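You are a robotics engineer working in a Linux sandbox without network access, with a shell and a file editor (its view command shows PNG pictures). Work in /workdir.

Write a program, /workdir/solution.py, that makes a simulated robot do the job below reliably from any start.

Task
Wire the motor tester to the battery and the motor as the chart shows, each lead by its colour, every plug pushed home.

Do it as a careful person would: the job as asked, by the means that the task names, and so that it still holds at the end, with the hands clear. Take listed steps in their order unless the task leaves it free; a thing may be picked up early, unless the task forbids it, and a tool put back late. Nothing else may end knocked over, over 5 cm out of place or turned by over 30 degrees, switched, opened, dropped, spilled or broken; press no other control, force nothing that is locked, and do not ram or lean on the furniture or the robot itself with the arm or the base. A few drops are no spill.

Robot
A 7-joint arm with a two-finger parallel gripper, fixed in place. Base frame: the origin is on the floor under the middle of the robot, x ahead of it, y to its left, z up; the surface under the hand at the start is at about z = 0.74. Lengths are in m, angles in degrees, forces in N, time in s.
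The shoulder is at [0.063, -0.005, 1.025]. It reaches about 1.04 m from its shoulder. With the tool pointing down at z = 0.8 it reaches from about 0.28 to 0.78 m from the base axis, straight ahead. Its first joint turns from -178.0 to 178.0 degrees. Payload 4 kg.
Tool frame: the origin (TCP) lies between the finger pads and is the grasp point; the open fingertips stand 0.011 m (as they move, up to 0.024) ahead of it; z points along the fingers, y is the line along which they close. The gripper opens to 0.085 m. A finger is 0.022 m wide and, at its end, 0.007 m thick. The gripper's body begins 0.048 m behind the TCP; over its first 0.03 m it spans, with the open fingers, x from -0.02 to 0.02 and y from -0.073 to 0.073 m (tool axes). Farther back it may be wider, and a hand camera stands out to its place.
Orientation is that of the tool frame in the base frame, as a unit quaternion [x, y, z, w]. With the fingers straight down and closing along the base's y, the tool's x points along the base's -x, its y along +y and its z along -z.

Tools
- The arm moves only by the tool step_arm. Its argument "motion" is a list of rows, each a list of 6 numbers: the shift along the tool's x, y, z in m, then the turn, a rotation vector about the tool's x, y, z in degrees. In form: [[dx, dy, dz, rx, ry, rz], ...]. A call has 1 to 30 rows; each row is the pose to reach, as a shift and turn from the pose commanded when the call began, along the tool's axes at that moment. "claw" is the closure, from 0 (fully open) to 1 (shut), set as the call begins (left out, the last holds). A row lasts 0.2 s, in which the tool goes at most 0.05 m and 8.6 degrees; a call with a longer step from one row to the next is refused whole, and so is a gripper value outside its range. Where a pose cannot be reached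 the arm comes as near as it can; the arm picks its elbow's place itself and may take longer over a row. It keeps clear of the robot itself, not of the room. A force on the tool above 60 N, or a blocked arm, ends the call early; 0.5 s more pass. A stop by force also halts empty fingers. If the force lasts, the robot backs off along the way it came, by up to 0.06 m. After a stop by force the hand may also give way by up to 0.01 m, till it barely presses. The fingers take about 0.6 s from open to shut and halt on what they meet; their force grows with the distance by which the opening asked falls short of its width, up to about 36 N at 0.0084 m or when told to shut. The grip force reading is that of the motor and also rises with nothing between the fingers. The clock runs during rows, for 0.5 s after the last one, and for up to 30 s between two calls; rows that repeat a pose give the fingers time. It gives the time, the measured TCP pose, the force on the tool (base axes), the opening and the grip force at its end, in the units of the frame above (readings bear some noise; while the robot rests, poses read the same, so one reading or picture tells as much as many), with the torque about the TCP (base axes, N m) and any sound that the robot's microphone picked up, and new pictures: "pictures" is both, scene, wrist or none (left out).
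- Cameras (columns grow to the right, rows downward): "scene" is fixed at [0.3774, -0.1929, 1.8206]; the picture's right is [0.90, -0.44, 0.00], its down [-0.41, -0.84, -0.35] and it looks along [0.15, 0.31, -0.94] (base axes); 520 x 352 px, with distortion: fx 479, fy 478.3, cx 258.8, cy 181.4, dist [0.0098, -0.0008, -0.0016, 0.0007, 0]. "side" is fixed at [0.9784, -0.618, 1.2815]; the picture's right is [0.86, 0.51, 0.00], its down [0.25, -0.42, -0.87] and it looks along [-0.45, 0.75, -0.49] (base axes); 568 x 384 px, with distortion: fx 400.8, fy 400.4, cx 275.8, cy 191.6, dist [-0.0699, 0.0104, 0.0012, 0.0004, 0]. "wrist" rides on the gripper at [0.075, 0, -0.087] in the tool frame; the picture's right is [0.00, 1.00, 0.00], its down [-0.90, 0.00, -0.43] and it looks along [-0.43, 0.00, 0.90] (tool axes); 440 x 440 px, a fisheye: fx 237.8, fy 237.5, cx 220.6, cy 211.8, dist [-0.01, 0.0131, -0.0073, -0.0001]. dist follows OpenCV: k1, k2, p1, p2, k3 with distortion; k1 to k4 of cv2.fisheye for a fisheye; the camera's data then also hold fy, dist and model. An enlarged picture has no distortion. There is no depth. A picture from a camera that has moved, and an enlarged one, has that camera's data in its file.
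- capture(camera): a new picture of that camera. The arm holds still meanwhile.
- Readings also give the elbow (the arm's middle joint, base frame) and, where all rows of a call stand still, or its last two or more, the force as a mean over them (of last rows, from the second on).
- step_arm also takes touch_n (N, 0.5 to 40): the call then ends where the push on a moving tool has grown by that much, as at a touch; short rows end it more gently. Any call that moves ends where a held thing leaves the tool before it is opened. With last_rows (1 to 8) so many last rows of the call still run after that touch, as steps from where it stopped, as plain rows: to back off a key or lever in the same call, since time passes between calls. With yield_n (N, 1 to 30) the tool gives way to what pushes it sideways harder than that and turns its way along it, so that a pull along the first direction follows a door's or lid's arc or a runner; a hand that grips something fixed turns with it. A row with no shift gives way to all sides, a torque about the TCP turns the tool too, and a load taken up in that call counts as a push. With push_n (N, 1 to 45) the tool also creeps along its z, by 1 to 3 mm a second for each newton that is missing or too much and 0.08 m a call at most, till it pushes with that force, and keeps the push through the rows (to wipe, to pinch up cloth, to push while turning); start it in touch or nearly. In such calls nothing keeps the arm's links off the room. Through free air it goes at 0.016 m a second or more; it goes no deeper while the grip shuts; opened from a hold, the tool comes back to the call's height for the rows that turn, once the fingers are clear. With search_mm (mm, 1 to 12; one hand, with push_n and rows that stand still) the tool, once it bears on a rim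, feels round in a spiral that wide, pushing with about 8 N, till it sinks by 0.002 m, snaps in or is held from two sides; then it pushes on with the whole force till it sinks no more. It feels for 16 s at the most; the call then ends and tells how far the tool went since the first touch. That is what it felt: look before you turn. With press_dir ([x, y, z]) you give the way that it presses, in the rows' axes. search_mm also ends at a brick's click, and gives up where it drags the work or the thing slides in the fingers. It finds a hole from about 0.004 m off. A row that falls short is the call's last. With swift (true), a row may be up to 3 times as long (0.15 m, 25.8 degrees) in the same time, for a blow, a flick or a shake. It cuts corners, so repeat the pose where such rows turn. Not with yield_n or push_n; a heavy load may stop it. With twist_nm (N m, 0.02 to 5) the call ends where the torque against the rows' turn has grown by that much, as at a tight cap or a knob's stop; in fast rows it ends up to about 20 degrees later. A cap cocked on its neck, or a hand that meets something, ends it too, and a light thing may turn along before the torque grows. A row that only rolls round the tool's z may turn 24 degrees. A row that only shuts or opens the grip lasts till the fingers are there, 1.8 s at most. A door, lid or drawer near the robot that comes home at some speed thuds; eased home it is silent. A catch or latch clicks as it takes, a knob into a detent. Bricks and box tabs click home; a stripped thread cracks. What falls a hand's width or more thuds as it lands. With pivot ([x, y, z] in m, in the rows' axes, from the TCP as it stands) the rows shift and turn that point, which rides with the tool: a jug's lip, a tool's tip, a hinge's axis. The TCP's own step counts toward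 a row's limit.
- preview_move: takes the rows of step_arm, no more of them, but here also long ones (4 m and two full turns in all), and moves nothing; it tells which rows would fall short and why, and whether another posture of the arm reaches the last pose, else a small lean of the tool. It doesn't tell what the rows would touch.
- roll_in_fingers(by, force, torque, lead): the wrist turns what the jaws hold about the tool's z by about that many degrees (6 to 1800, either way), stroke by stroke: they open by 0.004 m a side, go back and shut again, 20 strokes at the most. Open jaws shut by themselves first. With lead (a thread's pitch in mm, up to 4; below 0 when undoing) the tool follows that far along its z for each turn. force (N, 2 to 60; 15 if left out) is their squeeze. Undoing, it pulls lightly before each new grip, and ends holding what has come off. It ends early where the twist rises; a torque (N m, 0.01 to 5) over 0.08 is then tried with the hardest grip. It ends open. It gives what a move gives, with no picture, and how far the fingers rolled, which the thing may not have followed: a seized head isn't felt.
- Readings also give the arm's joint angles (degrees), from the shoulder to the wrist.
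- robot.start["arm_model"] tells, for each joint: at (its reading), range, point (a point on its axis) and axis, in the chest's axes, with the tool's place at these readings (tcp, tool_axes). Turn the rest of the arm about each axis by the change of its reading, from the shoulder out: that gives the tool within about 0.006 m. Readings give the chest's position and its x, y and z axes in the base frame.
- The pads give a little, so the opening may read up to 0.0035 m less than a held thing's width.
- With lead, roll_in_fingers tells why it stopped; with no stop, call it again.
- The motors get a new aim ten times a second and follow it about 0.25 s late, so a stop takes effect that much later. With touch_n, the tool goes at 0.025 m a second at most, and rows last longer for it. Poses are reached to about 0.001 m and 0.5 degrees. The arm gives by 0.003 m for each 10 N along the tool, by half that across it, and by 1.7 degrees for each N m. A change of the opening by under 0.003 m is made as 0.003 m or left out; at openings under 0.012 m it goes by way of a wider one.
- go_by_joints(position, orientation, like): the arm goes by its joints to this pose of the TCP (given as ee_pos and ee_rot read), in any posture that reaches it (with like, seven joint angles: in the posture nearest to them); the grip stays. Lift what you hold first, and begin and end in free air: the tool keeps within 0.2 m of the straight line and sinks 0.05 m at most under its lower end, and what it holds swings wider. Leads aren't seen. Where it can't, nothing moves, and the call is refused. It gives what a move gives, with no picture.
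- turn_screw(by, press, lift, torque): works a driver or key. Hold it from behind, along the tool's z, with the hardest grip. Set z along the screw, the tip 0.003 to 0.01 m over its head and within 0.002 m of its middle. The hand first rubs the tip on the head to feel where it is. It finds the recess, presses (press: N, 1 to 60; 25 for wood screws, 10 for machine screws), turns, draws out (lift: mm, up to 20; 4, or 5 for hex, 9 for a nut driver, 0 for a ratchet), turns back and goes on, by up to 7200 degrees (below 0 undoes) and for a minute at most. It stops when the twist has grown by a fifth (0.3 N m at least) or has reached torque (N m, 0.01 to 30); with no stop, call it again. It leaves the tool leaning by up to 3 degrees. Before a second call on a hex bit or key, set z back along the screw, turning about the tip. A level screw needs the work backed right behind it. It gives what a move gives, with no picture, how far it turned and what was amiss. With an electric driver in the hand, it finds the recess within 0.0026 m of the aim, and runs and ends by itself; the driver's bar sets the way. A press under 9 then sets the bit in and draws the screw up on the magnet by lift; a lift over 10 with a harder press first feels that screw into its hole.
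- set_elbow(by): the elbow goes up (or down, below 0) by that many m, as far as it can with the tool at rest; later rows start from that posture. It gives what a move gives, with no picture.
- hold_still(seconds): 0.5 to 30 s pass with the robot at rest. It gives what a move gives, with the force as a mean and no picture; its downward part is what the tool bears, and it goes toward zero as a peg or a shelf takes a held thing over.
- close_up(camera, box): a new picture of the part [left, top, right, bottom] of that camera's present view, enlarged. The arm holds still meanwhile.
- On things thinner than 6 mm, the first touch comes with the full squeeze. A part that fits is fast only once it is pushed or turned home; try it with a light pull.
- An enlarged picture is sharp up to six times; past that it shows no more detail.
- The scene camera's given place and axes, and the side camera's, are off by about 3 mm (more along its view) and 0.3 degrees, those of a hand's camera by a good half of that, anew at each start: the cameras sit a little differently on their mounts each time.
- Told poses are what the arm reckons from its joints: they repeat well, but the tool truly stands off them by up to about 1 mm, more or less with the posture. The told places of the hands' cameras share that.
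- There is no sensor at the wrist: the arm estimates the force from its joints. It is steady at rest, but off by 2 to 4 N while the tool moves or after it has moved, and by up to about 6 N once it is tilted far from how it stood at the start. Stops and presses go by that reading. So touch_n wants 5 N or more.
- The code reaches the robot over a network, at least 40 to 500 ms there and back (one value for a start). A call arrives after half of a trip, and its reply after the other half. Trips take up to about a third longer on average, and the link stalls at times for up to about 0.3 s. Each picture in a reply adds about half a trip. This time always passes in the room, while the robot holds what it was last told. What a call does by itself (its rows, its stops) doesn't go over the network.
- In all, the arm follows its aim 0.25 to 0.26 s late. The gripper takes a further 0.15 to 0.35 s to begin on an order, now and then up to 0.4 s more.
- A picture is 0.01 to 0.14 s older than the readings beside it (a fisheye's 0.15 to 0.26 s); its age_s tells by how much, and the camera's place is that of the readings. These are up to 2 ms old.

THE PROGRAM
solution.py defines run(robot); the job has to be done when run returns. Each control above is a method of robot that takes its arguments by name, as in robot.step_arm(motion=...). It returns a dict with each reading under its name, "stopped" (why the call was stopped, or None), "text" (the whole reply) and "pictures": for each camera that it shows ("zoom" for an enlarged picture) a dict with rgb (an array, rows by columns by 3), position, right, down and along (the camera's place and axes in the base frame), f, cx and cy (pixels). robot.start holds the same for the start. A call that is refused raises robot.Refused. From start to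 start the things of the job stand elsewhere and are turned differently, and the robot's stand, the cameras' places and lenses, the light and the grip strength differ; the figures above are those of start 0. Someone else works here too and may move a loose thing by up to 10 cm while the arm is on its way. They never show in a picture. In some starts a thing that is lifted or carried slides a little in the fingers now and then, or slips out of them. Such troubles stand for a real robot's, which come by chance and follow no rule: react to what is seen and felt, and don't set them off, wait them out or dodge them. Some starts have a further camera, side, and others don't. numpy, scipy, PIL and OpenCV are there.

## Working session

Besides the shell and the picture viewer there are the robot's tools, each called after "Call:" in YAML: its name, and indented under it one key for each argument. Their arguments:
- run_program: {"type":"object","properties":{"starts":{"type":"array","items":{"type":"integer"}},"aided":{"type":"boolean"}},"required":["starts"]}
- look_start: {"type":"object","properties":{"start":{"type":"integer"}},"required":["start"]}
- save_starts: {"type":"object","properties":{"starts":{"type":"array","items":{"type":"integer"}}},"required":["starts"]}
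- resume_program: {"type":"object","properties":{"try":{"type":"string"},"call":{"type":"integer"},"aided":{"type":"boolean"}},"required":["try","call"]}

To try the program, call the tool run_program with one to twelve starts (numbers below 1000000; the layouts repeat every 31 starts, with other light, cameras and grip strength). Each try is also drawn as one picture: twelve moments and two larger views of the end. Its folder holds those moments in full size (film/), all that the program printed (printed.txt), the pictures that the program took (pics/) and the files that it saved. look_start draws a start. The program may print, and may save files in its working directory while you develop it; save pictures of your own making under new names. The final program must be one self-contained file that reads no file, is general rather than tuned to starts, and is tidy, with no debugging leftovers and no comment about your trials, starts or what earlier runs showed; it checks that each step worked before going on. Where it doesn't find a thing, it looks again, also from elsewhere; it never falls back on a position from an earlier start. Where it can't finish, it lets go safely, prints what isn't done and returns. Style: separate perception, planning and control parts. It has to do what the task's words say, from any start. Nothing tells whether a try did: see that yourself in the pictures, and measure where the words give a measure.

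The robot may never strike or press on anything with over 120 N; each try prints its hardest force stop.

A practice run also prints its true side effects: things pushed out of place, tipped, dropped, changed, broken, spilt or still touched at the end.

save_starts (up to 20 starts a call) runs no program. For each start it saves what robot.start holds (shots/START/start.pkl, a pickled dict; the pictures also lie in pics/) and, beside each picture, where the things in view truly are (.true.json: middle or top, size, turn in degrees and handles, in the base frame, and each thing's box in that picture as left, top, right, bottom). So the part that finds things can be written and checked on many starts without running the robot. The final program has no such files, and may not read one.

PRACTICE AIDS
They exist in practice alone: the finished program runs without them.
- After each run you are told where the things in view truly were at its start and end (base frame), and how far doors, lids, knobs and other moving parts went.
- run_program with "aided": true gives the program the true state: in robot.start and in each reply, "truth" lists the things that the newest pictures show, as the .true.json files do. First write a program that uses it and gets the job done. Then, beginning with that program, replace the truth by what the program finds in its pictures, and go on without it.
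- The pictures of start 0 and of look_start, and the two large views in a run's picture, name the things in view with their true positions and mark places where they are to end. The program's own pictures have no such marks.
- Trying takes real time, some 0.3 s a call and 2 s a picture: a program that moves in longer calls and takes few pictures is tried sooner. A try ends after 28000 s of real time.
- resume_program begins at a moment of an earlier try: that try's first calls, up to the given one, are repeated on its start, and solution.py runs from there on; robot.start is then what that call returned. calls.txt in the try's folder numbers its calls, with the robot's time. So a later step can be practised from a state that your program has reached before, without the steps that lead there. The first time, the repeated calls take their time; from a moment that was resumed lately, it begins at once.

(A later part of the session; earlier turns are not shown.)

Call:
run_program:
  starts: [3036,3037,3038,3039,3040,3041,3042,3043,3044,3045,3046,3066]
  aided: false

```text
start 3036: the program ran to its end; ended at 945 s after 513 calls; force stops 0; side effects: none; picture: runs/055_start3036/film.png
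truly, at the start (base frame, m): black lead middle [0.532, 0.162, 0.757]; black plug middle [0.575, 0.316, 0.746], turned -122.0 degrees; black plug middle [0.495, -0.002, 0.746], turned 118.0 degrees; red lead middle [0.329, 0.069, 0.743]; red plug middle [0.343, 0.243, 0.746], turned 173.0 degrees; red plug middle [0.319, -0.106, 0.746], turned 1.0 degrees; blue lead middle [0.339, -0.146, 0.743]; blue plug middle [0.393, -0.002, 0.746], turned 159.0 degrees; blue plug middle [0.291, -0.291, 0.746], turned -19.0 degrees; yellow lead middle [0.466, -0.195, 0.743]; yellow plug middle [0.442, -0.044, 0.746], turned -172.0 degrees; yellow plug middle [0.491, -0.347, 0.746], turned -169.0 degrees; orange lead middle [0.411, -0.279, 0.743]; orange plug middle [0.434, -0.128, 0.746], turned -10.0 degrees; orange plug middle [0.383, -0.43, 0.746], turned 166.0 degrees
truly, at the end (base frame, m): black lead middle [0.482, 0.076, 0.788]; black plug middle [0.574, 0.128, 0.78], turned 31.0 degrees; black plug middle [0.52, 0.011, 0.774], turned -90.0 degrees; red lead middle [0.502, 0.146, 0.801]; red plug middle [0.574, 0.242, 0.78], turned -61.0 degrees; red plug middle [0.52, 0.046, 0.774], turned 62.0 degrees; blue lead middle [0.45, -0.127, 0.767]; blue plug middle [0.52, -0.036, 0.774], turned 17.0 degrees; blue plug middle [0.52, -0.22, 0.774], turned -34.0 degrees; yellow lead middle [0.451, -0.16, 0.764]; yellow plug middle [0.52, -0.071, 0.774], turned 72.0 degrees; yellow plug middle [0.52, -0.255, 0.774], turned 74.0 degrees; orange lead middle [0.457, -0.196, 0.772]; orange plug middle [0.52, -0.106, 0.774], turned -90.0 degrees; orange plug middle [0.52, -0.29, 0.774], turned -91.0 degrees; wiring chart middle [0.756, -0.056, 0.873], turned -81.0 degrees
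The orange plug for the motor: the plug slipped out of the fingers.
seated 10 cpu 49

start 3037: the program ran to its end; ended at 607 s after 347 calls; force stops 0; side effects: none; picture: runs/055_start3037/film.png
truly, at the start (base frame, m): black lead middle [0.292, 0.365, 0.743]; black plug middle [0.216, 0.511, 0.746], turned 54.0 degrees; black plug middle [0.368, 0.218, 0.746], turned 131.0 degrees; red lead middle [0.38, 0.416, 0.743]; red plug middle [0.306, 0.573, 0.746], turned 52.0 degrees; red plug middle [0.466, 0.262, 0.746], turned 78.0 degrees; blue lead middle [0.667, 0.071, 0.743]; blue plug middle [0.556, 0.176, 0.746], turned -134.0 degrees; blue plug middle [0.782, -0.03, 0.746], turned 48.0 degrees; yellow lead middle [0.477, 0.073, 0.743]; yellow plug middle [0.34, 0.14, 0.746], turned -116.0 degrees; yellow plug middle [0.615, 0.006, 0.746], turned 178.0 degrees; orange lead middle [0.562, 0.058, 0.743]; orange plug middle [0.447, 0.158, 0.746], turned 48.0 degrees; orange plug middle [0.674, -0.047, 0.746], turned -180.0 degrees
truly, at the end (base frame, m): black lead middle [0.44, 0.337, 0.807]; black plug middle [0.457, 0.426, 0.78], turned -16.0 degrees; black plug middle [0.501, 0.305, 0.774], turned -21.0 degrees; red lead middle [0.383, 0.386, 0.796]; red plug middle [0.376, 0.506, 0.78], turned -17.0 degrees; red plug middle [0.476, 0.329, 0.774], turned -11.0 degrees; blue lead middle [0.55, 0.159, 0.764]; blue plug middle [0.535, 0.271, 0.774], turned -55.0 degrees; blue plug middle [0.665, 0.141, 0.774], turned -71.0 degrees; yellow lead middle [0.573, 0.134, 0.768]; yellow plug middle [0.559, 0.247, 0.774], turned -68.0 degrees; yellow plug middle [0.689, 0.117, 0.774], turned 126.0 degrees; orange lead middle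 [0.599, 0.108, 0.766]; orange plug middle [0.584, 0.222, 0.774], turned -169.0 degrees; orange plug middle [0.714, 0.092, 0.774], turned -9.0 degrees; wiring chart middle [0.636, 0.522, 0.873], turned -52.0 degrees
seated 10 cpu 26

start 3038: the program ran to its end; ended at 1062 s after 498 calls; force stops 0; side effects: none; picture: runs/055_start3038/film.png
truly, at the start (base frame, m): black lead middle [0.402, 0.378, 0.743]; black plug middle [0.297, 0.506, 0.746], turned 66.0 degrees; black plug middle [0.506, 0.25, 0.746], turned 142.0 degrees; red lead middle [0.311, 0.317, 0.743]; red plug middle [0.2, 0.451, 0.746], turned -143.0 degrees; red plug middle [0.426, 0.185, 0.746], turned 46.0 degrees; blue lead middle [0.682, 0.088, 0.743]; blue plug middle [0.55, 0.166, 0.746], turned -128.0 degrees; blue plug middle [0.812, 0.009, 0.746], turned 64.0 degrees; yellow lead middle [0.629, 0.018, 0.743]; yellow plug middle [0.515, 0.119, 0.746], turned -133.0 degrees; yellow plug middle [0.744, -0.084, 0.746], turned -131.0 degrees; orange lead middle [0.769, -0.009, 0.743]; orange plug middle [0.676, 0.113, 0.746], turned -109.0 degrees; orange plug middle [0.861, -0.131, 0.746], turned -148.0 degrees
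truly, at the end (base frame, m): black lead middle [0.476, 0.302, 0.814]; black plug middle [0.492, 0.39, 0.78], turned 74.0 degrees; black plug middle [0.537, 0.269, 0.774], turned -45.0 degrees; red lead middle [0.424, 0.353, 0.8]; red plug middle [0.412, 0.471, 0.78], turned -15.0 degrees; red plug middle [0.512, 0.294, 0.774], turned -46.0 degrees; blue lead middle [0.586, 0.123, 0.764]; blue plug middle [0.57, 0.236, 0.774], turned -60.0 degrees; blue plug middle [0.7, 0.106, 0.774], turned -47.0 degrees; yellow lead middle [0.608, 0.098, 0.768]; yellow plug middle [0.595, 0.211, 0.774], turned 171.0 degrees; yellow plug middle [0.725, 0.081, 0.774], turned 100.0 degrees; orange lead middle [0.635, 0.072, 0.766]; orange plug middle [0.619, 0.187, 0.774], turned -57.0 degrees; orange plug middle [0.749, 0.057, 0.774], turned 27.0 degrees; wiring chart middle [0.734, 0.379, 0.873], turned -40.0 degrees
seated 10 cpu 50

start 3039: the program ran to its end; ended at 907 s after 472 calls; force stops 0; side effects: none; picture: runs/055_start3039/film.png
truly, at the start (base frame, m): black lead middle [0.262, 0.449, 0.743]; black plug middle [0.147, 0.568, 0.746], turned 71.0 degrees; black plug middle [0.376, 0.33, 0.746], turned 147.0 degrees; red lead middle [0.2, 0.314, 0.743]; red plug middle [0.079, 0.44, 0.746], turned -138.0 degrees; red plug middle [0.325, 0.191, 0.746], turned 49.0 degrees; blue lead middle [0.597, 0.13, 0.746]; blue plug middle [0.497, 0.245, 0.746], turned -133.0 degrees; blue plug middle [0.704, 0.022, 0.746], turned 48.0 degrees; yellow lead middle [0.547, 0.188, 0.744]; yellow plug middle [0.426, 0.281, 0.746], turned -112.0 degrees; yellow plug middle [0.669, 0.098, 0.746], turned 4.0 degrees; orange lead middle [0.416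, 0.198, 0.743]; orange plug middle [0.276, 0.258, 0.746], turned 66.0 degrees; orange plug middle [0.555, 0.134, 0.746], turned -118.0 degrees
truly, at the end (base frame, m): black lead middle [0.37, 0.408, 0.792]; black plug middle [0.386, 0.496, 0.78], turned -16.0 degrees; black plug middle [0.431, 0.375, 0.774], turned 169.0 degrees; red lead middle [0.323, 0.459, 0.803]; red plug middle [0.305, 0.577, 0.78], turned -15.0 degrees; red plug middle [0.406, 0.4, 0.774], turned 125.0 degrees; blue lead middle [0.48, 0.228, 0.766]; blue plug middle [0.464, 0.342, 0.774], turned -108.0 degrees; blue plug middle [0.594, 0.212, 0.774], turned -13.0 degrees; yellow lead middle [0.503, 0.205, 0.764]; yellow plug middle [0.489, 0.317, 0.774], turned -93.0 degrees; yellow plug middle [0.619, 0.187, 0.774], turned -45.0 degrees; orange lead middle [0.53, 0.178, 0.772]; orange plug middle [0.513, 0.293, 0.774], turned 135.0 degrees; orange plug middle [0.643, 0.163, 0.774], turned 135.0 degrees; wiring chart middle [0.664, 0.486, 0.873], turned -44.0 degrees
seated 10 cpu 42

start 3040: the program ran to its end; ended at 688 s after 379 calls; force stops 0; side effects: none; picture: runs/055_start3040/film.png
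truly, at the start (base frame, m): black lead middle [0.29, 0.532, 0.743]; black plug middle [0.204, 0.673, 0.746], turned 58.0 degrees; black plug middle [0.376, 0.392, 0.746], turned 135.0 degrees; red lead middle [0.258, 0.319, 0.743]; red plug middle [0.146, 0.453, 0.746], turned -142.0 degrees; red plug middle [0.374, 0.187, 0.746], turned 46.0 degrees; blue lead middle [0.654, 0.195, 0.743]; blue plug middle [0.53, 0.285, 0.746], turned -127.0 degrees; blue plug middle [0.781, 0.109, 0.746], turned 55.0 degrees; yellow lead middle [0.406, 0.186, 0.743]; yellow plug middle [0.307, 0.303, 0.746], turned -140.0 degrees; yellow plug middle [0.505, 0.07, 0.746], turned -138.0 degrees; orange lead middle [0.369, 0.137, 0.743]; orange plug middle [0.257, 0.241, 0.746], turned 46.0 degrees; orange plug middle [0.478, 0.029, 0.746], turned -138.0 degrees
truly, at the end (base frame, m): black lead middle [0.406, 0.442, 0.794]; black plug middle [0.422, 0.532, 0.78], turned -15.0 degrees; black plug middle [0.466, 0.411, 0.774], turned -17.0 degrees; red lead middle [0.358, 0.494, 0.805]; red plug middle [0.341, 0.612, 0.78], turned -15.0 degrees; red plug middle [0.441, 0.436, 0.774], turned 121.0 degrees; blue lead middle [0.515, 0.265, 0.764]; blue plug middle [0.499, 0.378, 0.774], turned -81.0 degrees; blue plug middle [0.629, 0.247, 0.774], turned -40.0 degrees; yellow lead middle [0.538, 0.24, 0.767]; yellow plug middle [0.524, 0.353, 0.774], turned 128.0 degrees; yellow plug middle [0.654, 0.223, 0.774], turned -18.0 degrees; orange lead middle [0.563, 0.214, 0.768]; orange plug middle [0.549, 0.328, 0.774], turned 148.0 degrees; orange plug middle [0.679, 0.198, 0.774], turned -33.0 degrees; wiring chart middle [0.572, 0.637, 0.873], turned -52.0 degrees
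seated 10 cpu 31

start 3041: the program ran to its end; ended at 822 s after 435 calls; force stops 0; side effects: none; picture: runs/055_start3041/film.png
truly, at the start (base frame, m): black lead middle [0.32, 0.588, 0.743]; black plug middle [0.418, 0.454, 0.746], turned -163.0 degrees; red lead middle [0.211, 0.433, 0.743]; red plug middle [0.115, 0.579, 0.746], turned -149.0 degrees; red plug middle [0.312, 0.29, 0.746], turned 39.0 degrees; blue lead middle [0.475, 0.176, 0.743]; blue plug middle [0.395, 0.307, 0.746], turned -149.0 degrees; blue plug middle [0.559, 0.048, 0.746], turned 33.0 degrees; yellow lead middle [0.69, 0.17, 0.743]; yellow plug middle [0.591, 0.286, 0.746], turned -140.0 degrees; yellow plug middle [0.79, 0.054, 0.746], turned -139.0 degrees; orange lead middle [0.486, 0.095, 0.743]; orange plug middle [0.397, 0.221, 0.746], turned 108.0 degrees; orange plug middle [0.597, -0.01, 0.746], turned 84.0 degrees
truly, at the end (base frame, m): black lead middle [0.397, 0.44, 0.797]; black plug middle [0.421, 0.532, 0.78], turned -13.0 degrees; black plug middle [0.466, 0.411, 0.774], turned -38.0 degrees; red lead middle [0.358, 0.494, 0.802]; red plug middle [0.341, 0.612, 0.78], turned -14.0 degrees; red plug middle [0.441, 0.436, 0.774], turned -25.0 degrees; blue lead middle [0.514, 0.264, 0.768]; blue plug middle [0.499, 0.377, 0.774], turned -125.0 degrees; blue plug middle [0.629, 0.248, 0.774], turned 124.0 degrees; yellow lead middle [0.541, 0.235, 0.768]; yellow plug middle [0.524, 0.353, 0.774], turned 23.0 degrees; yellow plug middle [0.654, 0.223, 0.774], turned -104.0 degrees; orange lead middle [0.561, 0.211, 0.769]; orange plug middle [0.549, 0.328, 0.774], turned 169.0 degrees; orange plug middle [0.679, 0.198, 0.774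], turned 11.0 degrees; wiring chart middle [0.613, 0.552, 0.873], turned -42.0 degrees
seated 10 cpu 35

start 3042: the program ran to its end; ended at 952 s after 438 calls; force stops 0; side effects: none; picture: runs/055_start3042/film.png
truly, at the start (base frame, m): black lead middle [0.431, 0.499, 0.743]; black plug middle [0.323, 0.624, 0.746], turned 68.0 degrees; black plug middle [0.538, 0.374, 0.746], turned 144.0 degrees; red lead middle [0.347, 0.369, 0.743]; red plug middle [0.23, 0.499, 0.746], turned -140.0 degrees; red plug middle [0.468, 0.242, 0.746], turned 48.0 degrees; blue lead middle [0.705, 0.133, 0.743]; blue plug middle [0.597, 0.241, 0.746], turned -136.0 degrees; blue plug middle [0.817, 0.029, 0.746], turned 47.0 degrees; yellow lead middle [0.695, 0.1, 0.743]; yellow plug middle [0.588, 0.209, 0.746], turned -136.0 degrees; yellow plug middle [0.803, -0.008, 0.746], turned -135.0 degrees; orange lead middle [0.584, 0.089, 0.743]; orange plug middle [0.452, 0.167, 0.746], turned 59.0 degrees; orange plug middle [0.713, 0.007, 0.746], turned -125.0 degrees
truly, at the end (base frame, m): black lead middle [0.506, 0.402, 0.798]; black plug middle [0.528, 0.496, 0.78], turned 165.0 degrees; black plug middle [0.572, 0.376, 0.774], turned -45.0 degrees; red lead middle [0.465, 0.459, 0.802]; red plug middle [0.447, 0.577, 0.78], turned -15.0 degrees; red plug middle [0.547, 0.4, 0.774], turned -55.0 degrees; blue lead middle [0.621, 0.23, 0.765]; blue plug middle [0.605, 0.342, 0.774], turned -175.0 degrees; blue plug middle [0.735, 0.212, 0.774], turned -33.0 degrees; yellow lead middle [0.644, 0.205, 0.767]; yellow plug middle [0.63, 0.317, 0.774], turned 147.0 degrees; yellow plug middle [0.76, 0.187, 0.774], turned 1.0 degrees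; orange lead middle [0.669, 0.178, 0.768]; orange plug middle [0.655, 0.293, 0.774], turned -161.0 degrees; orange plug middle [0.785, 0.163, 0.774], turned -35.0 degrees; wiring chart middle [0.804, 0.511, 0.873], turned -38.0 degrees
The orange plug for the tester: the plug slipped out of the fingers.
seated 10 cpu 34

start 3043: the program ran to its end; ended at 739 s after 406 calls; force stops 0; side effects: none; picture: runs/055_start3043/film.png
truly, at the start (base frame, m): black lead middle [0.361, 0.642, 0.763]; black plug middle [0.284, 0.788, 0.746], turned -144.0 degrees; black plug middle [0.432, 0.493, 0.746], turned -141.0 degrees; red lead middle [0.303, 0.57, 0.743]; red plug middle [0.21, 0.718, 0.746], turned -150.0 degrees; red plug middle [0.4, 0.425, 0.746], turned 38.0 degrees; blue lead middle [0.645, 0.281, 0.743]; blue plug middle [0.542, 0.394, 0.746], turned -138.0 degrees; blue plug middle [0.752, 0.171, 0.746], turned 44.0 degrees; yellow lead middle [0.46, 0.228, 0.743]; yellow plug middle [0.349, 0.333, 0.746], turned -150.0 degrees; yellow plug middle [0.562, 0.113, 0.746], turned 73.0 degrees; orange lead middle [0.499, 0.145, 0.743]; orange plug middle [0.405, 0.266, 0.746], turned 45.0 degrees; orange plug middle [0.589, 0.022, 0.746], turned -147.0 degrees
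truly, at the end (base frame, m): black lead middle [0.4, 0.517, 0.828]; black plug middle [0.421, 0.602, 0.78], turned -18.0 degrees; black plug middle [0.466, 0.482, 0.774], turned 53.0 degrees; red lead middle [0.368, 0.572, 0.795]; red plug middle [0.341, 0.683, 0.78], turned 45.0 degrees; red plug middle [0.441, 0.506, 0.774], turned 2.0 degrees; blue lead middle [0.515, 0.336, 0.764]; blue plug middle [0.499, 0.448, 0.774], turned -180.0 degrees; blue plug middle [0.629, 0.318, 0.774], turned -47.0 degrees; yellow lead middle [0.539, 0.309, 0.766]; yellow plug middle [0.524, 0.423, 0.774], turned -106.0 degrees; yellow plug middle [0.654, 0.293, 0.774], turned -42.0 degrees; orange lead middle [0.563, 0.284, 0.768]; orange plug middle [0.549, 0.399, 0.774], turned 172.0 degrees; orange plug middle [0.679, 0.269, 0.774], turned 6.0 degrees; wiring chart middle [0.704, 0.545, 0.873], turned -38.0 degrees
seated 10 cpu 35

start 3044: the program ran to its end; ended at 959 s after 542 calls; force stops 0; side effects: none; picture: runs/055_start3044/film.png
truly, at the start (base frame, m): black lead middle [0.465, 0.445, 0.743]; black plug middle [0.33, 0.539, 0.746], turned 110.0 degrees; black plug middle [0.6, 0.35, 0.746], turned -149.0 degrees; red lead middle [0.295, 0.419, 0.743]; red plug middle [0.148, 0.514, 0.746], turned -125.0 degrees; red plug middle [0.445, 0.329, 0.746], turned 63.0 degrees; blue lead middle [0.714, 0.159, 0.743]; blue plug middle [0.596, 0.256, 0.746], turned -128.0 degrees; blue plug middle [0.836, 0.067, 0.746], turned 53.0 degrees; yellow lead middle [0.608, 0.25, 0.75]; yellow plug middle [0.485, 0.341, 0.746], turned 48.0 degrees; yellow plug middle [0.73, 0.159, 0.746], turned -126.0 degrees; orange lead middle [0.573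, 0.259, 0.743]; orange plug middle [0.513, 0.4, 0.746], turned 24.0 degrees; orange plug middle [0.626, 0.115, 0.746], turned -163.0 degrees
truly, at the end (base frame, m): black lead middle [0.467, 0.436, 0.797]; black plug middle [0.492, 0.532, 0.78], turned -119.0 degrees; black plug middle [0.537, 0.411, 0.774], turned 135.0 degrees; red lead middle [0.429, 0.494, 0.802]; red plug middle [0.412, 0.612, 0.78], turned -15.0 degrees; red plug middle [0.512, 0.436, 0.774], turned -11.0 degrees; blue lead middle [0.585, 0.265, 0.766]; blue plug middle [0.57, 0.377, 0.774], turned -66.0 degrees; blue plug middle [0.7, 0.248, 0.774], turned -14.0 degrees; yellow lead middle [0.611, 0.238, 0.767]; yellow plug middle [0.595, 0.353, 0.774], turned -45.0 degrees; yellow plug middle [0.725, 0.223, 0.774], turned -45.0 degrees; orange lead middle [0.634, 0.213, 0.77]; orange plug middle [0.619, 0.328, 0.774], turned -63.0 degrees; orange plug middle [0.749, 0.198, 0.774], turned -45.0 degrees; wiring chart middle [0.742, 0.579, 0.873], turned -42.0 degrees
The black plug for the battery: the plug does not go in.
seated 10 cpu 57

start 3045: the program ran to its end; ended at 756 s after 395 calls; force stops 0; side effects: none; picture: runs/055_start3045/film.png
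truly, at the start (base frame, m): black lead middle [0.38, 0.421, 0.743]; black plug middle [0.284, 0.555, 0.746], turned 63.0 degrees; black plug middle [0.476, 0.287, 0.746], turned 139.0 degrees; red lead middle [0.319, 0.347, 0.743]; red plug middle [0.208, 0.483, 0.746], turned -143.0 degrees; red plug middle [0.433, 0.215, 0.746], turned 45.0 degrees; blue lead middle [0.743, 0.109, 0.743]; blue plug middle [0.609, 0.182, 0.746], turned -171.0 degrees; blue plug middle [0.881, 0.042, 0.746], turned 69.0 degrees; yellow lead middle [0.741, 0.086, 0.744]; yellow plug middle [0.654, 0.212, 0.746], turned 29.0 degrees; yellow plug middle [0.828, -0.04, 0.746], turned -149.0 degrees; orange lead middle [0.553, 0.025, 0.743]; orange plug middle [0.423, 0.105, 0.746], turned 58.0 degrees; orange plug middle [0.68, -0.06, 0.746], turned -127.0 degrees
truly, at the end (base frame, m): black lead middle [0.512, 0.378, 0.807]; black plug middle [0.492, 0.461, 0.78], turned 28.0 degrees; black plug middle [0.537, 0.34, 0.774], turned -46.0 degrees; red lead middle [0.429, 0.423, 0.803]; red plug middle [0.412, 0.542, 0.78], turned -16.0 degrees; red plug middle [0.512, 0.365, 0.774], turned -41.0 degrees; blue lead middle [0.585, 0.194, 0.764]; blue plug middle [0.57, 0.307, 0.774], turned -165.0 degrees; blue plug middle [0.7, 0.177, 0.774], turned -40.0 degrees; yellow lead middle [0.609, 0.169, 0.766]; yellow plug middle [0.595, 0.282, 0.774], turned -87.0 degrees; yellow plug middle [0.725, 0.152, 0.774], turned -39.0 degrees; orange lead middle [0.633, 0.143, 0.768]; orange plug middle [0.619, 0.257, 0.774], turned 149.0 degrees; orange plug middle [0.749, 0.127, 0.774], turned 73.0 degrees; wiring chart middle [0.677, 0.519, 0.873], turned -41.0 degrees
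seated 10 cpu 34

start 3046: the program ran to its end; ended at 1115 s after 565 calls; force stops 0; side effects: none; picture: runs/055_start3046/film.png
truly, at the start (base frame, m): black lead middle [0.479, 0.179, 0.743]; black plug middle [0.495, 0.343, 0.746], turned 157.0 degrees; black plug middle [0.464, 0.015, 0.746], turned 155.0 degrees; red lead middle [0.505, 0.101, 0.743]; red plug middle [0.503, 0.276, 0.746], turned 176.0 degrees; red plug middle [0.512, -0.074, 0.746], turned 7.0 degrees; blue lead middle [0.444, -0.327, 0.743]; blue plug middle [0.44, -0.174, 0.746], turned -179.0 degrees; blue plug middle [0.454, -0.48, 0.746], turned 3.0 degrees; yellow lead middle [0.517, -0.303, 0.744]; yellow plug middle [0.484, -0.154, 0.746], turned 18.0 degrees; yellow plug middle [0.558, -0.451, 0.746], turned 162.0 degrees; orange lead middle [0.389, -0.218, 0.743]; orange plug middle [0.426, -0.069, 0.746], turned -15.0 degrees; orange plug middle [0.348, -0.365, 0.746], turned 161.0 degrees; wiring chart middle [0.759, -0.19, 0.873], turned -99.0 degrees
truly, at the end (base frame, m): black lead middle [0.502, 0.027, 0.811]; black plug middle [0.574, 0.078, 0.78], turned -15.0 degrees; black plug middle [0.52, -0.039, 0.774], turned -90.0 degrees; red lead middle [0.504, 0.096, 0.803]; red plug middle [0.574, 0.192, 0.78], turned -59.0 degrees; red plug middle [0.52, -0.004, 0.774], turned 88.0 degrees; blue lead middle [0.449, -0.177, 0.769]; blue plug middle [0.52, -0.086, 0.774], turned 90.0 degrees; blue plug middle [0.52, -0.27, 0.774], turned 90.0 degrees; yellow lead middle [0.454, -0.214, 0.769]; yellow plug middle [0.52, -0.121, 0.774], turned 90.0 degrees; yellow plug middle [0.52, -0.305, 0.774], turned 92.0 degrees; orange lead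 middle [0.448, -0.246, 0.772]; orange plug middle [0.52, -0.156, 0.774], turned 115.0 degrees; orange plug middle [0.52, -0.34, 0.774], turned -30.0 degrees
The yellow plug for the tester: something is in the fingers' way.
seated 10 cpu 62

start 3066: the program ran to its end; ended at 1108 s after 558 calls; force stops 0; side effects: none; picture: runs/055_start3066/film.png
truly, at the start (base frame, m): black lead middle [0.531, 0.069, 0.744]; black plug middle [0.557, 0.231, 0.746], turned 11.0 degrees; black plug middle [0.522, -0.097, 0.746], turned 154.0 degrees; red lead middle [0.482, 0.081, 0.743]; red plug middle [0.481, 0.256, 0.746], turned 178.0 degrees; red plug middle [0.489, -0.094, 0.746], turned 6.0 degrees; blue lead middle [0.498, -0.349, 0.743]; blue plug middle [0.505, -0.196, 0.746], turned 177.0 degrees; blue plug middle [0.497, -0.502, 0.746], turned -1.0 degrees; yellow lead middle [0.404, -0.247, 0.743]; yellow plug middle [0.393, -0.094, 0.746], turned -176.0 degrees; yellow plug middle [0.416, -0.4, 0.746], turned -174.0 degrees; orange lead middle [0.431, -0.317, 0.743]; orange plug middle [0.418, -0.164, 0.746], turned 4.0 degrees; orange plug middle [0.439, -0.47, 0.746], turned -180.0 degrees
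truly, at the end (base frame, m): black lead middle [0.498, -0.026, 0.816]; black plug middle [0.574, 0.028, 0.78], turned 121.0 degrees; black plug middle [0.52, -0.089, 0.774], turned 160.0 degrees; red lead middle [0.503, 0.047, 0.803]; red plug middle [0.574, 0.142, 0.78], turned -61.0 degrees; red plug middle [0.52, -0.054, 0.774], turned 72.0 degrees; blue lead middle [0.45, -0.228, 0.767]; blue plug middle [0.52, -0.136, 0.774], turned -90.0 degrees; blue plug middle [0.52, -0.32, 0.774], turned -90.0 degrees; yellow lead middle [0.45, -0.26, 0.769]; yellow plug middle [0.52, -0.171, 0.774], turned -173.0 degrees; yellow plug middle [0.52, -0.355, 0.774], turned -112.0 degrees; orange lead middle [0.449, -0.297, 0.768]; orange plug middle [0.52, -0.206, 0.774], turned -90.0 degrees; orange plug middle [0.52, -0.39, 0.774], turned -90.0 degrees; wiring chart middle [0.764, -0.036, 0.873], turned -80.0 degrees
seated 10 cpu 69
```

```bash
cd /workdir && python -m dev.sum 55 '*' 30 | grep -v -E "None$|heard: snap|\] out " | cut -c1-180
```

```text
055_start3036 attempts 15 drags 4 none 1 snaps 10
    orange 9 [227|400|p79] STOP step_arm stopped in row 3: the held thing left the tool; the commanded pose is now the measured one [0.2, -0.2, -0.8]
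    orange 9 [227|400|p79] ODD put back 0.0
    orange 9 [244|424|p82] TROUBLE the plug slipped out of the fingers
055_start3037 attempts 10 drags 0 none 0 snaps 10
055_start3038 attempts 15 drags 5 none 2 snaps 10
055_start3039 attempts 14 drags 4 none 0 snaps 10
    black 3 [403|759|p135] push 4 tip [-4.76, 0.67, -0.01] ang 1.3  |  w 11.7 [16, 51, -48, 100, 56, 46, -46]
055_start3040 attempts 11 drags 1 none 0 snaps 10
055_start3041 attempts 12 drags 2 none 1 snaps 10
    red 2 [315|571|p111] ODD beyond black [[-278, -73, 6], [-536, -37, 6]]
    black 3 [352|636|p125] ODD beyond black [[-277, -73, 6], [-536, -37, 6]]
055_start3042 attempts 13 drags 2 none 0 snaps 10
    orange 6 [227|473|p75] STOP step_arm stopped in row 4: the held thing left the tool; the commanded pose is now the measured one [-1.2, -0.1, 0.4]
    orange 6 [227|473|p75] ODD put back 0.0
    orange 6 [244|506|p78] TROUBLE the plug slipped out of the fingers
055_start3043 attempts 12 drags 2 none 1 snaps 10
055_start3044 attempts 14 drags 3 none 1 snaps 10
    black 1 [454|786|p167] push 4 tip [-11.64, -2.63, 0.02] ang 0.8  | None w 11.6 [85, 65, 30, 66, 25, 51, 78]
    black 1 [454|786|p167] ODD put back 11.6
    black 1 [474|823|p170] TROUBLE the plug does not go in
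055_start3045 attempts 12 drags 2 none 0 snaps 10
    black 3 [326|617|p99] push 4 tip [-6.65, -0.23, -0.56] ang 0.7  |  w 11.5 [18, 48, -27, 89, 28, 40, -12]
055_start3046 attempts 18 drags 7 none 3 snaps 10
    yellow 5 [173|314|p67] TROUBLE something is in the fingers' way
055_start3066 attempts 15 drags 5 none 1 snaps 10
    yellow 8 [428|844|p165] push 4 tip [-5.08, 0.57, -0.1] ang 1.6  |  w 11.6 [-51, 48, -17, 86, 11, 42, 33]
```

```bash
cd /workdir && cat src/*.py > solution.py && wc -l solution.py && tail -30 solution.py && grep -n -i -E "harness|debug|truth|open\(|imwrite|pickle|start [0-9]|run [0-9]" solution.py
```

```text
1717 solution.py
                    bench.seated.add(index)
                    self.guarded(self.mend, index, out)
            attempts = Counter()
            while todo := [k for k in order if k not in bench.seated and attempts[k] < 12]:
                attempts[todo[0]] += 1
                self.guarded(self.attempt, todo[0], attempts[todo[0]] <= 8)
                if self.strain >= 8:
                    self.guarded(self.untangle, todo[0])
            faults = {}
            for name in DEVICES:
                faults |= self.examine([k for k, socket in enumerate(bench.sockets) if socket.device == name])
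            if not faults:
                break
        return faults

    def run(self):
        try:
            self.measure_bench()
            self.read_wiring()
            self.arm.grip(20 * MM)
            for index in self.wire():
                print(f"Not done: the {self.bench.name(index)} is not home.")
        except (Trouble, self.arm.robot.Refused) as trouble:
            print(f"Not done: the wiring, as {trouble}.")
            self.let_go()
        self.rise()


def run(robot):
    Job(robot).run()
```

```bash
cd /workdir && wc -l src/*.py && cat src/00_head.py
```

```text
  125 src/00_head.py
   62 src/10_kin.py
   38 src/11_hand.py
   60 src/20_view.py
  111 src/21_rings.py
   43 src/22_bench.py
  296 src/23_plugs.py
   25 src/24_chart.py
   82 src/30_plan.py
  416 src/31_transfer.py
   74 src/40_control.py
  385 src/50_job.py
 1717 total
"""Wire the motor tester to the battery and to the motor, as the chart shows.

Parts: geometry and models, perception, planning, control, and the job itself.
Lengths are in metres and angles in degrees.
"""
import copy
import functools
import itertools
import math
from collections import Counter
from typing import Callable, NamedTuple

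import cv2
import numpy as np
from scipy.optimize import least_squares
from scipy.sparse.csgraph import shortest_path
from scipy.spatial import KDTree
from scipy.spatial.transform import Rotation

MM = 0.001
UP = np.array([0.0, 0.0, 1.0])
TABLE = 0.74
COLOURS = ("red", "orange", "yellow", "blue", "black")

# A plug, measured along its axis from the front of its body.
PLUG_RADIUS = 5.7 * MM
PIN_LENGTH = 16 * MM
BODY_LENGTH = 27.5 * MM
SLEEVE_END = -36.5 * MM
CABLE_RADIUS = 2 * MM
LEAD_LENGTH = 0.275  # the least, from a plug's sleeve to the middle of the other plug

# The finger pads, in the tool frame, when nearly shut.
PAD_END = 23.5 * MM
PAD_HALF_WIDTH = 11 * MM
FULL_OPENING = 85 * MM

# The devices in their own frames (mm): x to the right, y to the back, z up from the table.
# "blocks" are boxes (x0, x1, y0, y1, height) that hold the device.
DEVICES = {
    "tester": dict(sockets=[(-82, 0, 34), (-47, 0, 34), (0, 0, 34), (35, 0, 34), (70, 0, 34)], inward=(0, 1, 0),
                   blocks=[(-104, 92, 0, 81, 62), (-119, 108, -2, 83, 5)]),
    "motor": dict(sockets=[(-35, 0, 34), (0, 0, 34), (35, 0, 34)], inward=(0, 1, 0),
                  blocks=[(-56, 56, 0, 31, 62), (-50, 42, 30, 77, 94), (-71, 71, -2, 79, 5)]),
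    "battery": dict(sockets=[(-57, 0, 30), (57, 0, 30)], inward=(0, 0, -1),
                    blocks=[(-70, 70, -29, 21, 30), (-86, 86, -39, 32, 5)]),
}
RING_RADIUS = 7.5 * MM


class Trouble(Exception):
    """A step did not work."""


# ======================================================================================
# Geometry and models
# ======================================================================================

class Pose(NamedTuple):
    p: np.ndarray
    R: np.ndarray

    def apply(self, points):
        return self.p + np.asarray(points) @ self.R.T

    def local(self, points):
        return (np.asarray(points) - self.p) @ self.R

    def shifted(self, by):
        return Pose(self.p + by, self.R)

    def then(self, other):
        return Pose(self.apply(other.p), self.R @ other.R)

    def inverse(self):
        return Pose(-self.p @ self.R, self.R.T)


def unit(v):
    return np.asarray(v, float) / np.linalg.norm(v, axis=-1, keepdims=True)


def level(heading):
    """The level unit vector with that heading."""
    return np.array([math.cos(math.radians(heading)), math.sin(math.radians(heading)), 0.0])


def heading_of(v):
    return math.degrees(math.atan2(v[1], v[0]))


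def wrap(angle):
    return (angle + 180) % 360 - 180


def excess(value, limit):
    return np.maximum(value - limit, 0)


def on_table(x, y, heading, z):
    """An upright pose."""
    return Pose(np.array([x, y, z]), np.column_stack([level(heading), level(heading + 90), UP]))


def hand_axes(heading, tilt, lean=0.0):
    """Tool axes: camera side to the heading, fingertips tilted that way, then leaned sideways."""
    return Rotation.from_euler("ZXY", [heading, 180 + lean, tilt], degrees=True).as_matrix()


def turn_between(a, b):
    return Rotation.from_matrix(a.T @ b).as_rotvec(degrees=True)


def straight(a, b, step=0.03, turn=7.0):
    """Poses after a, up to b."""
    w = turn_between(a.R, b.R)
    n = max(1, math.ceil(np.linalg.norm(b.p - a.p) / step), math.ceil(np.linalg.norm(w) / turn))
    return [Pose(a.p + (b.p - a.p) * k / n, a.R @ Rotation.from_rotvec(w * k / n, degrees=True).as_matrix())
            for k in range(1, n + 1)]


def grid(*axes):
    return np.array(list(itertools.product(*axes)), float)
```

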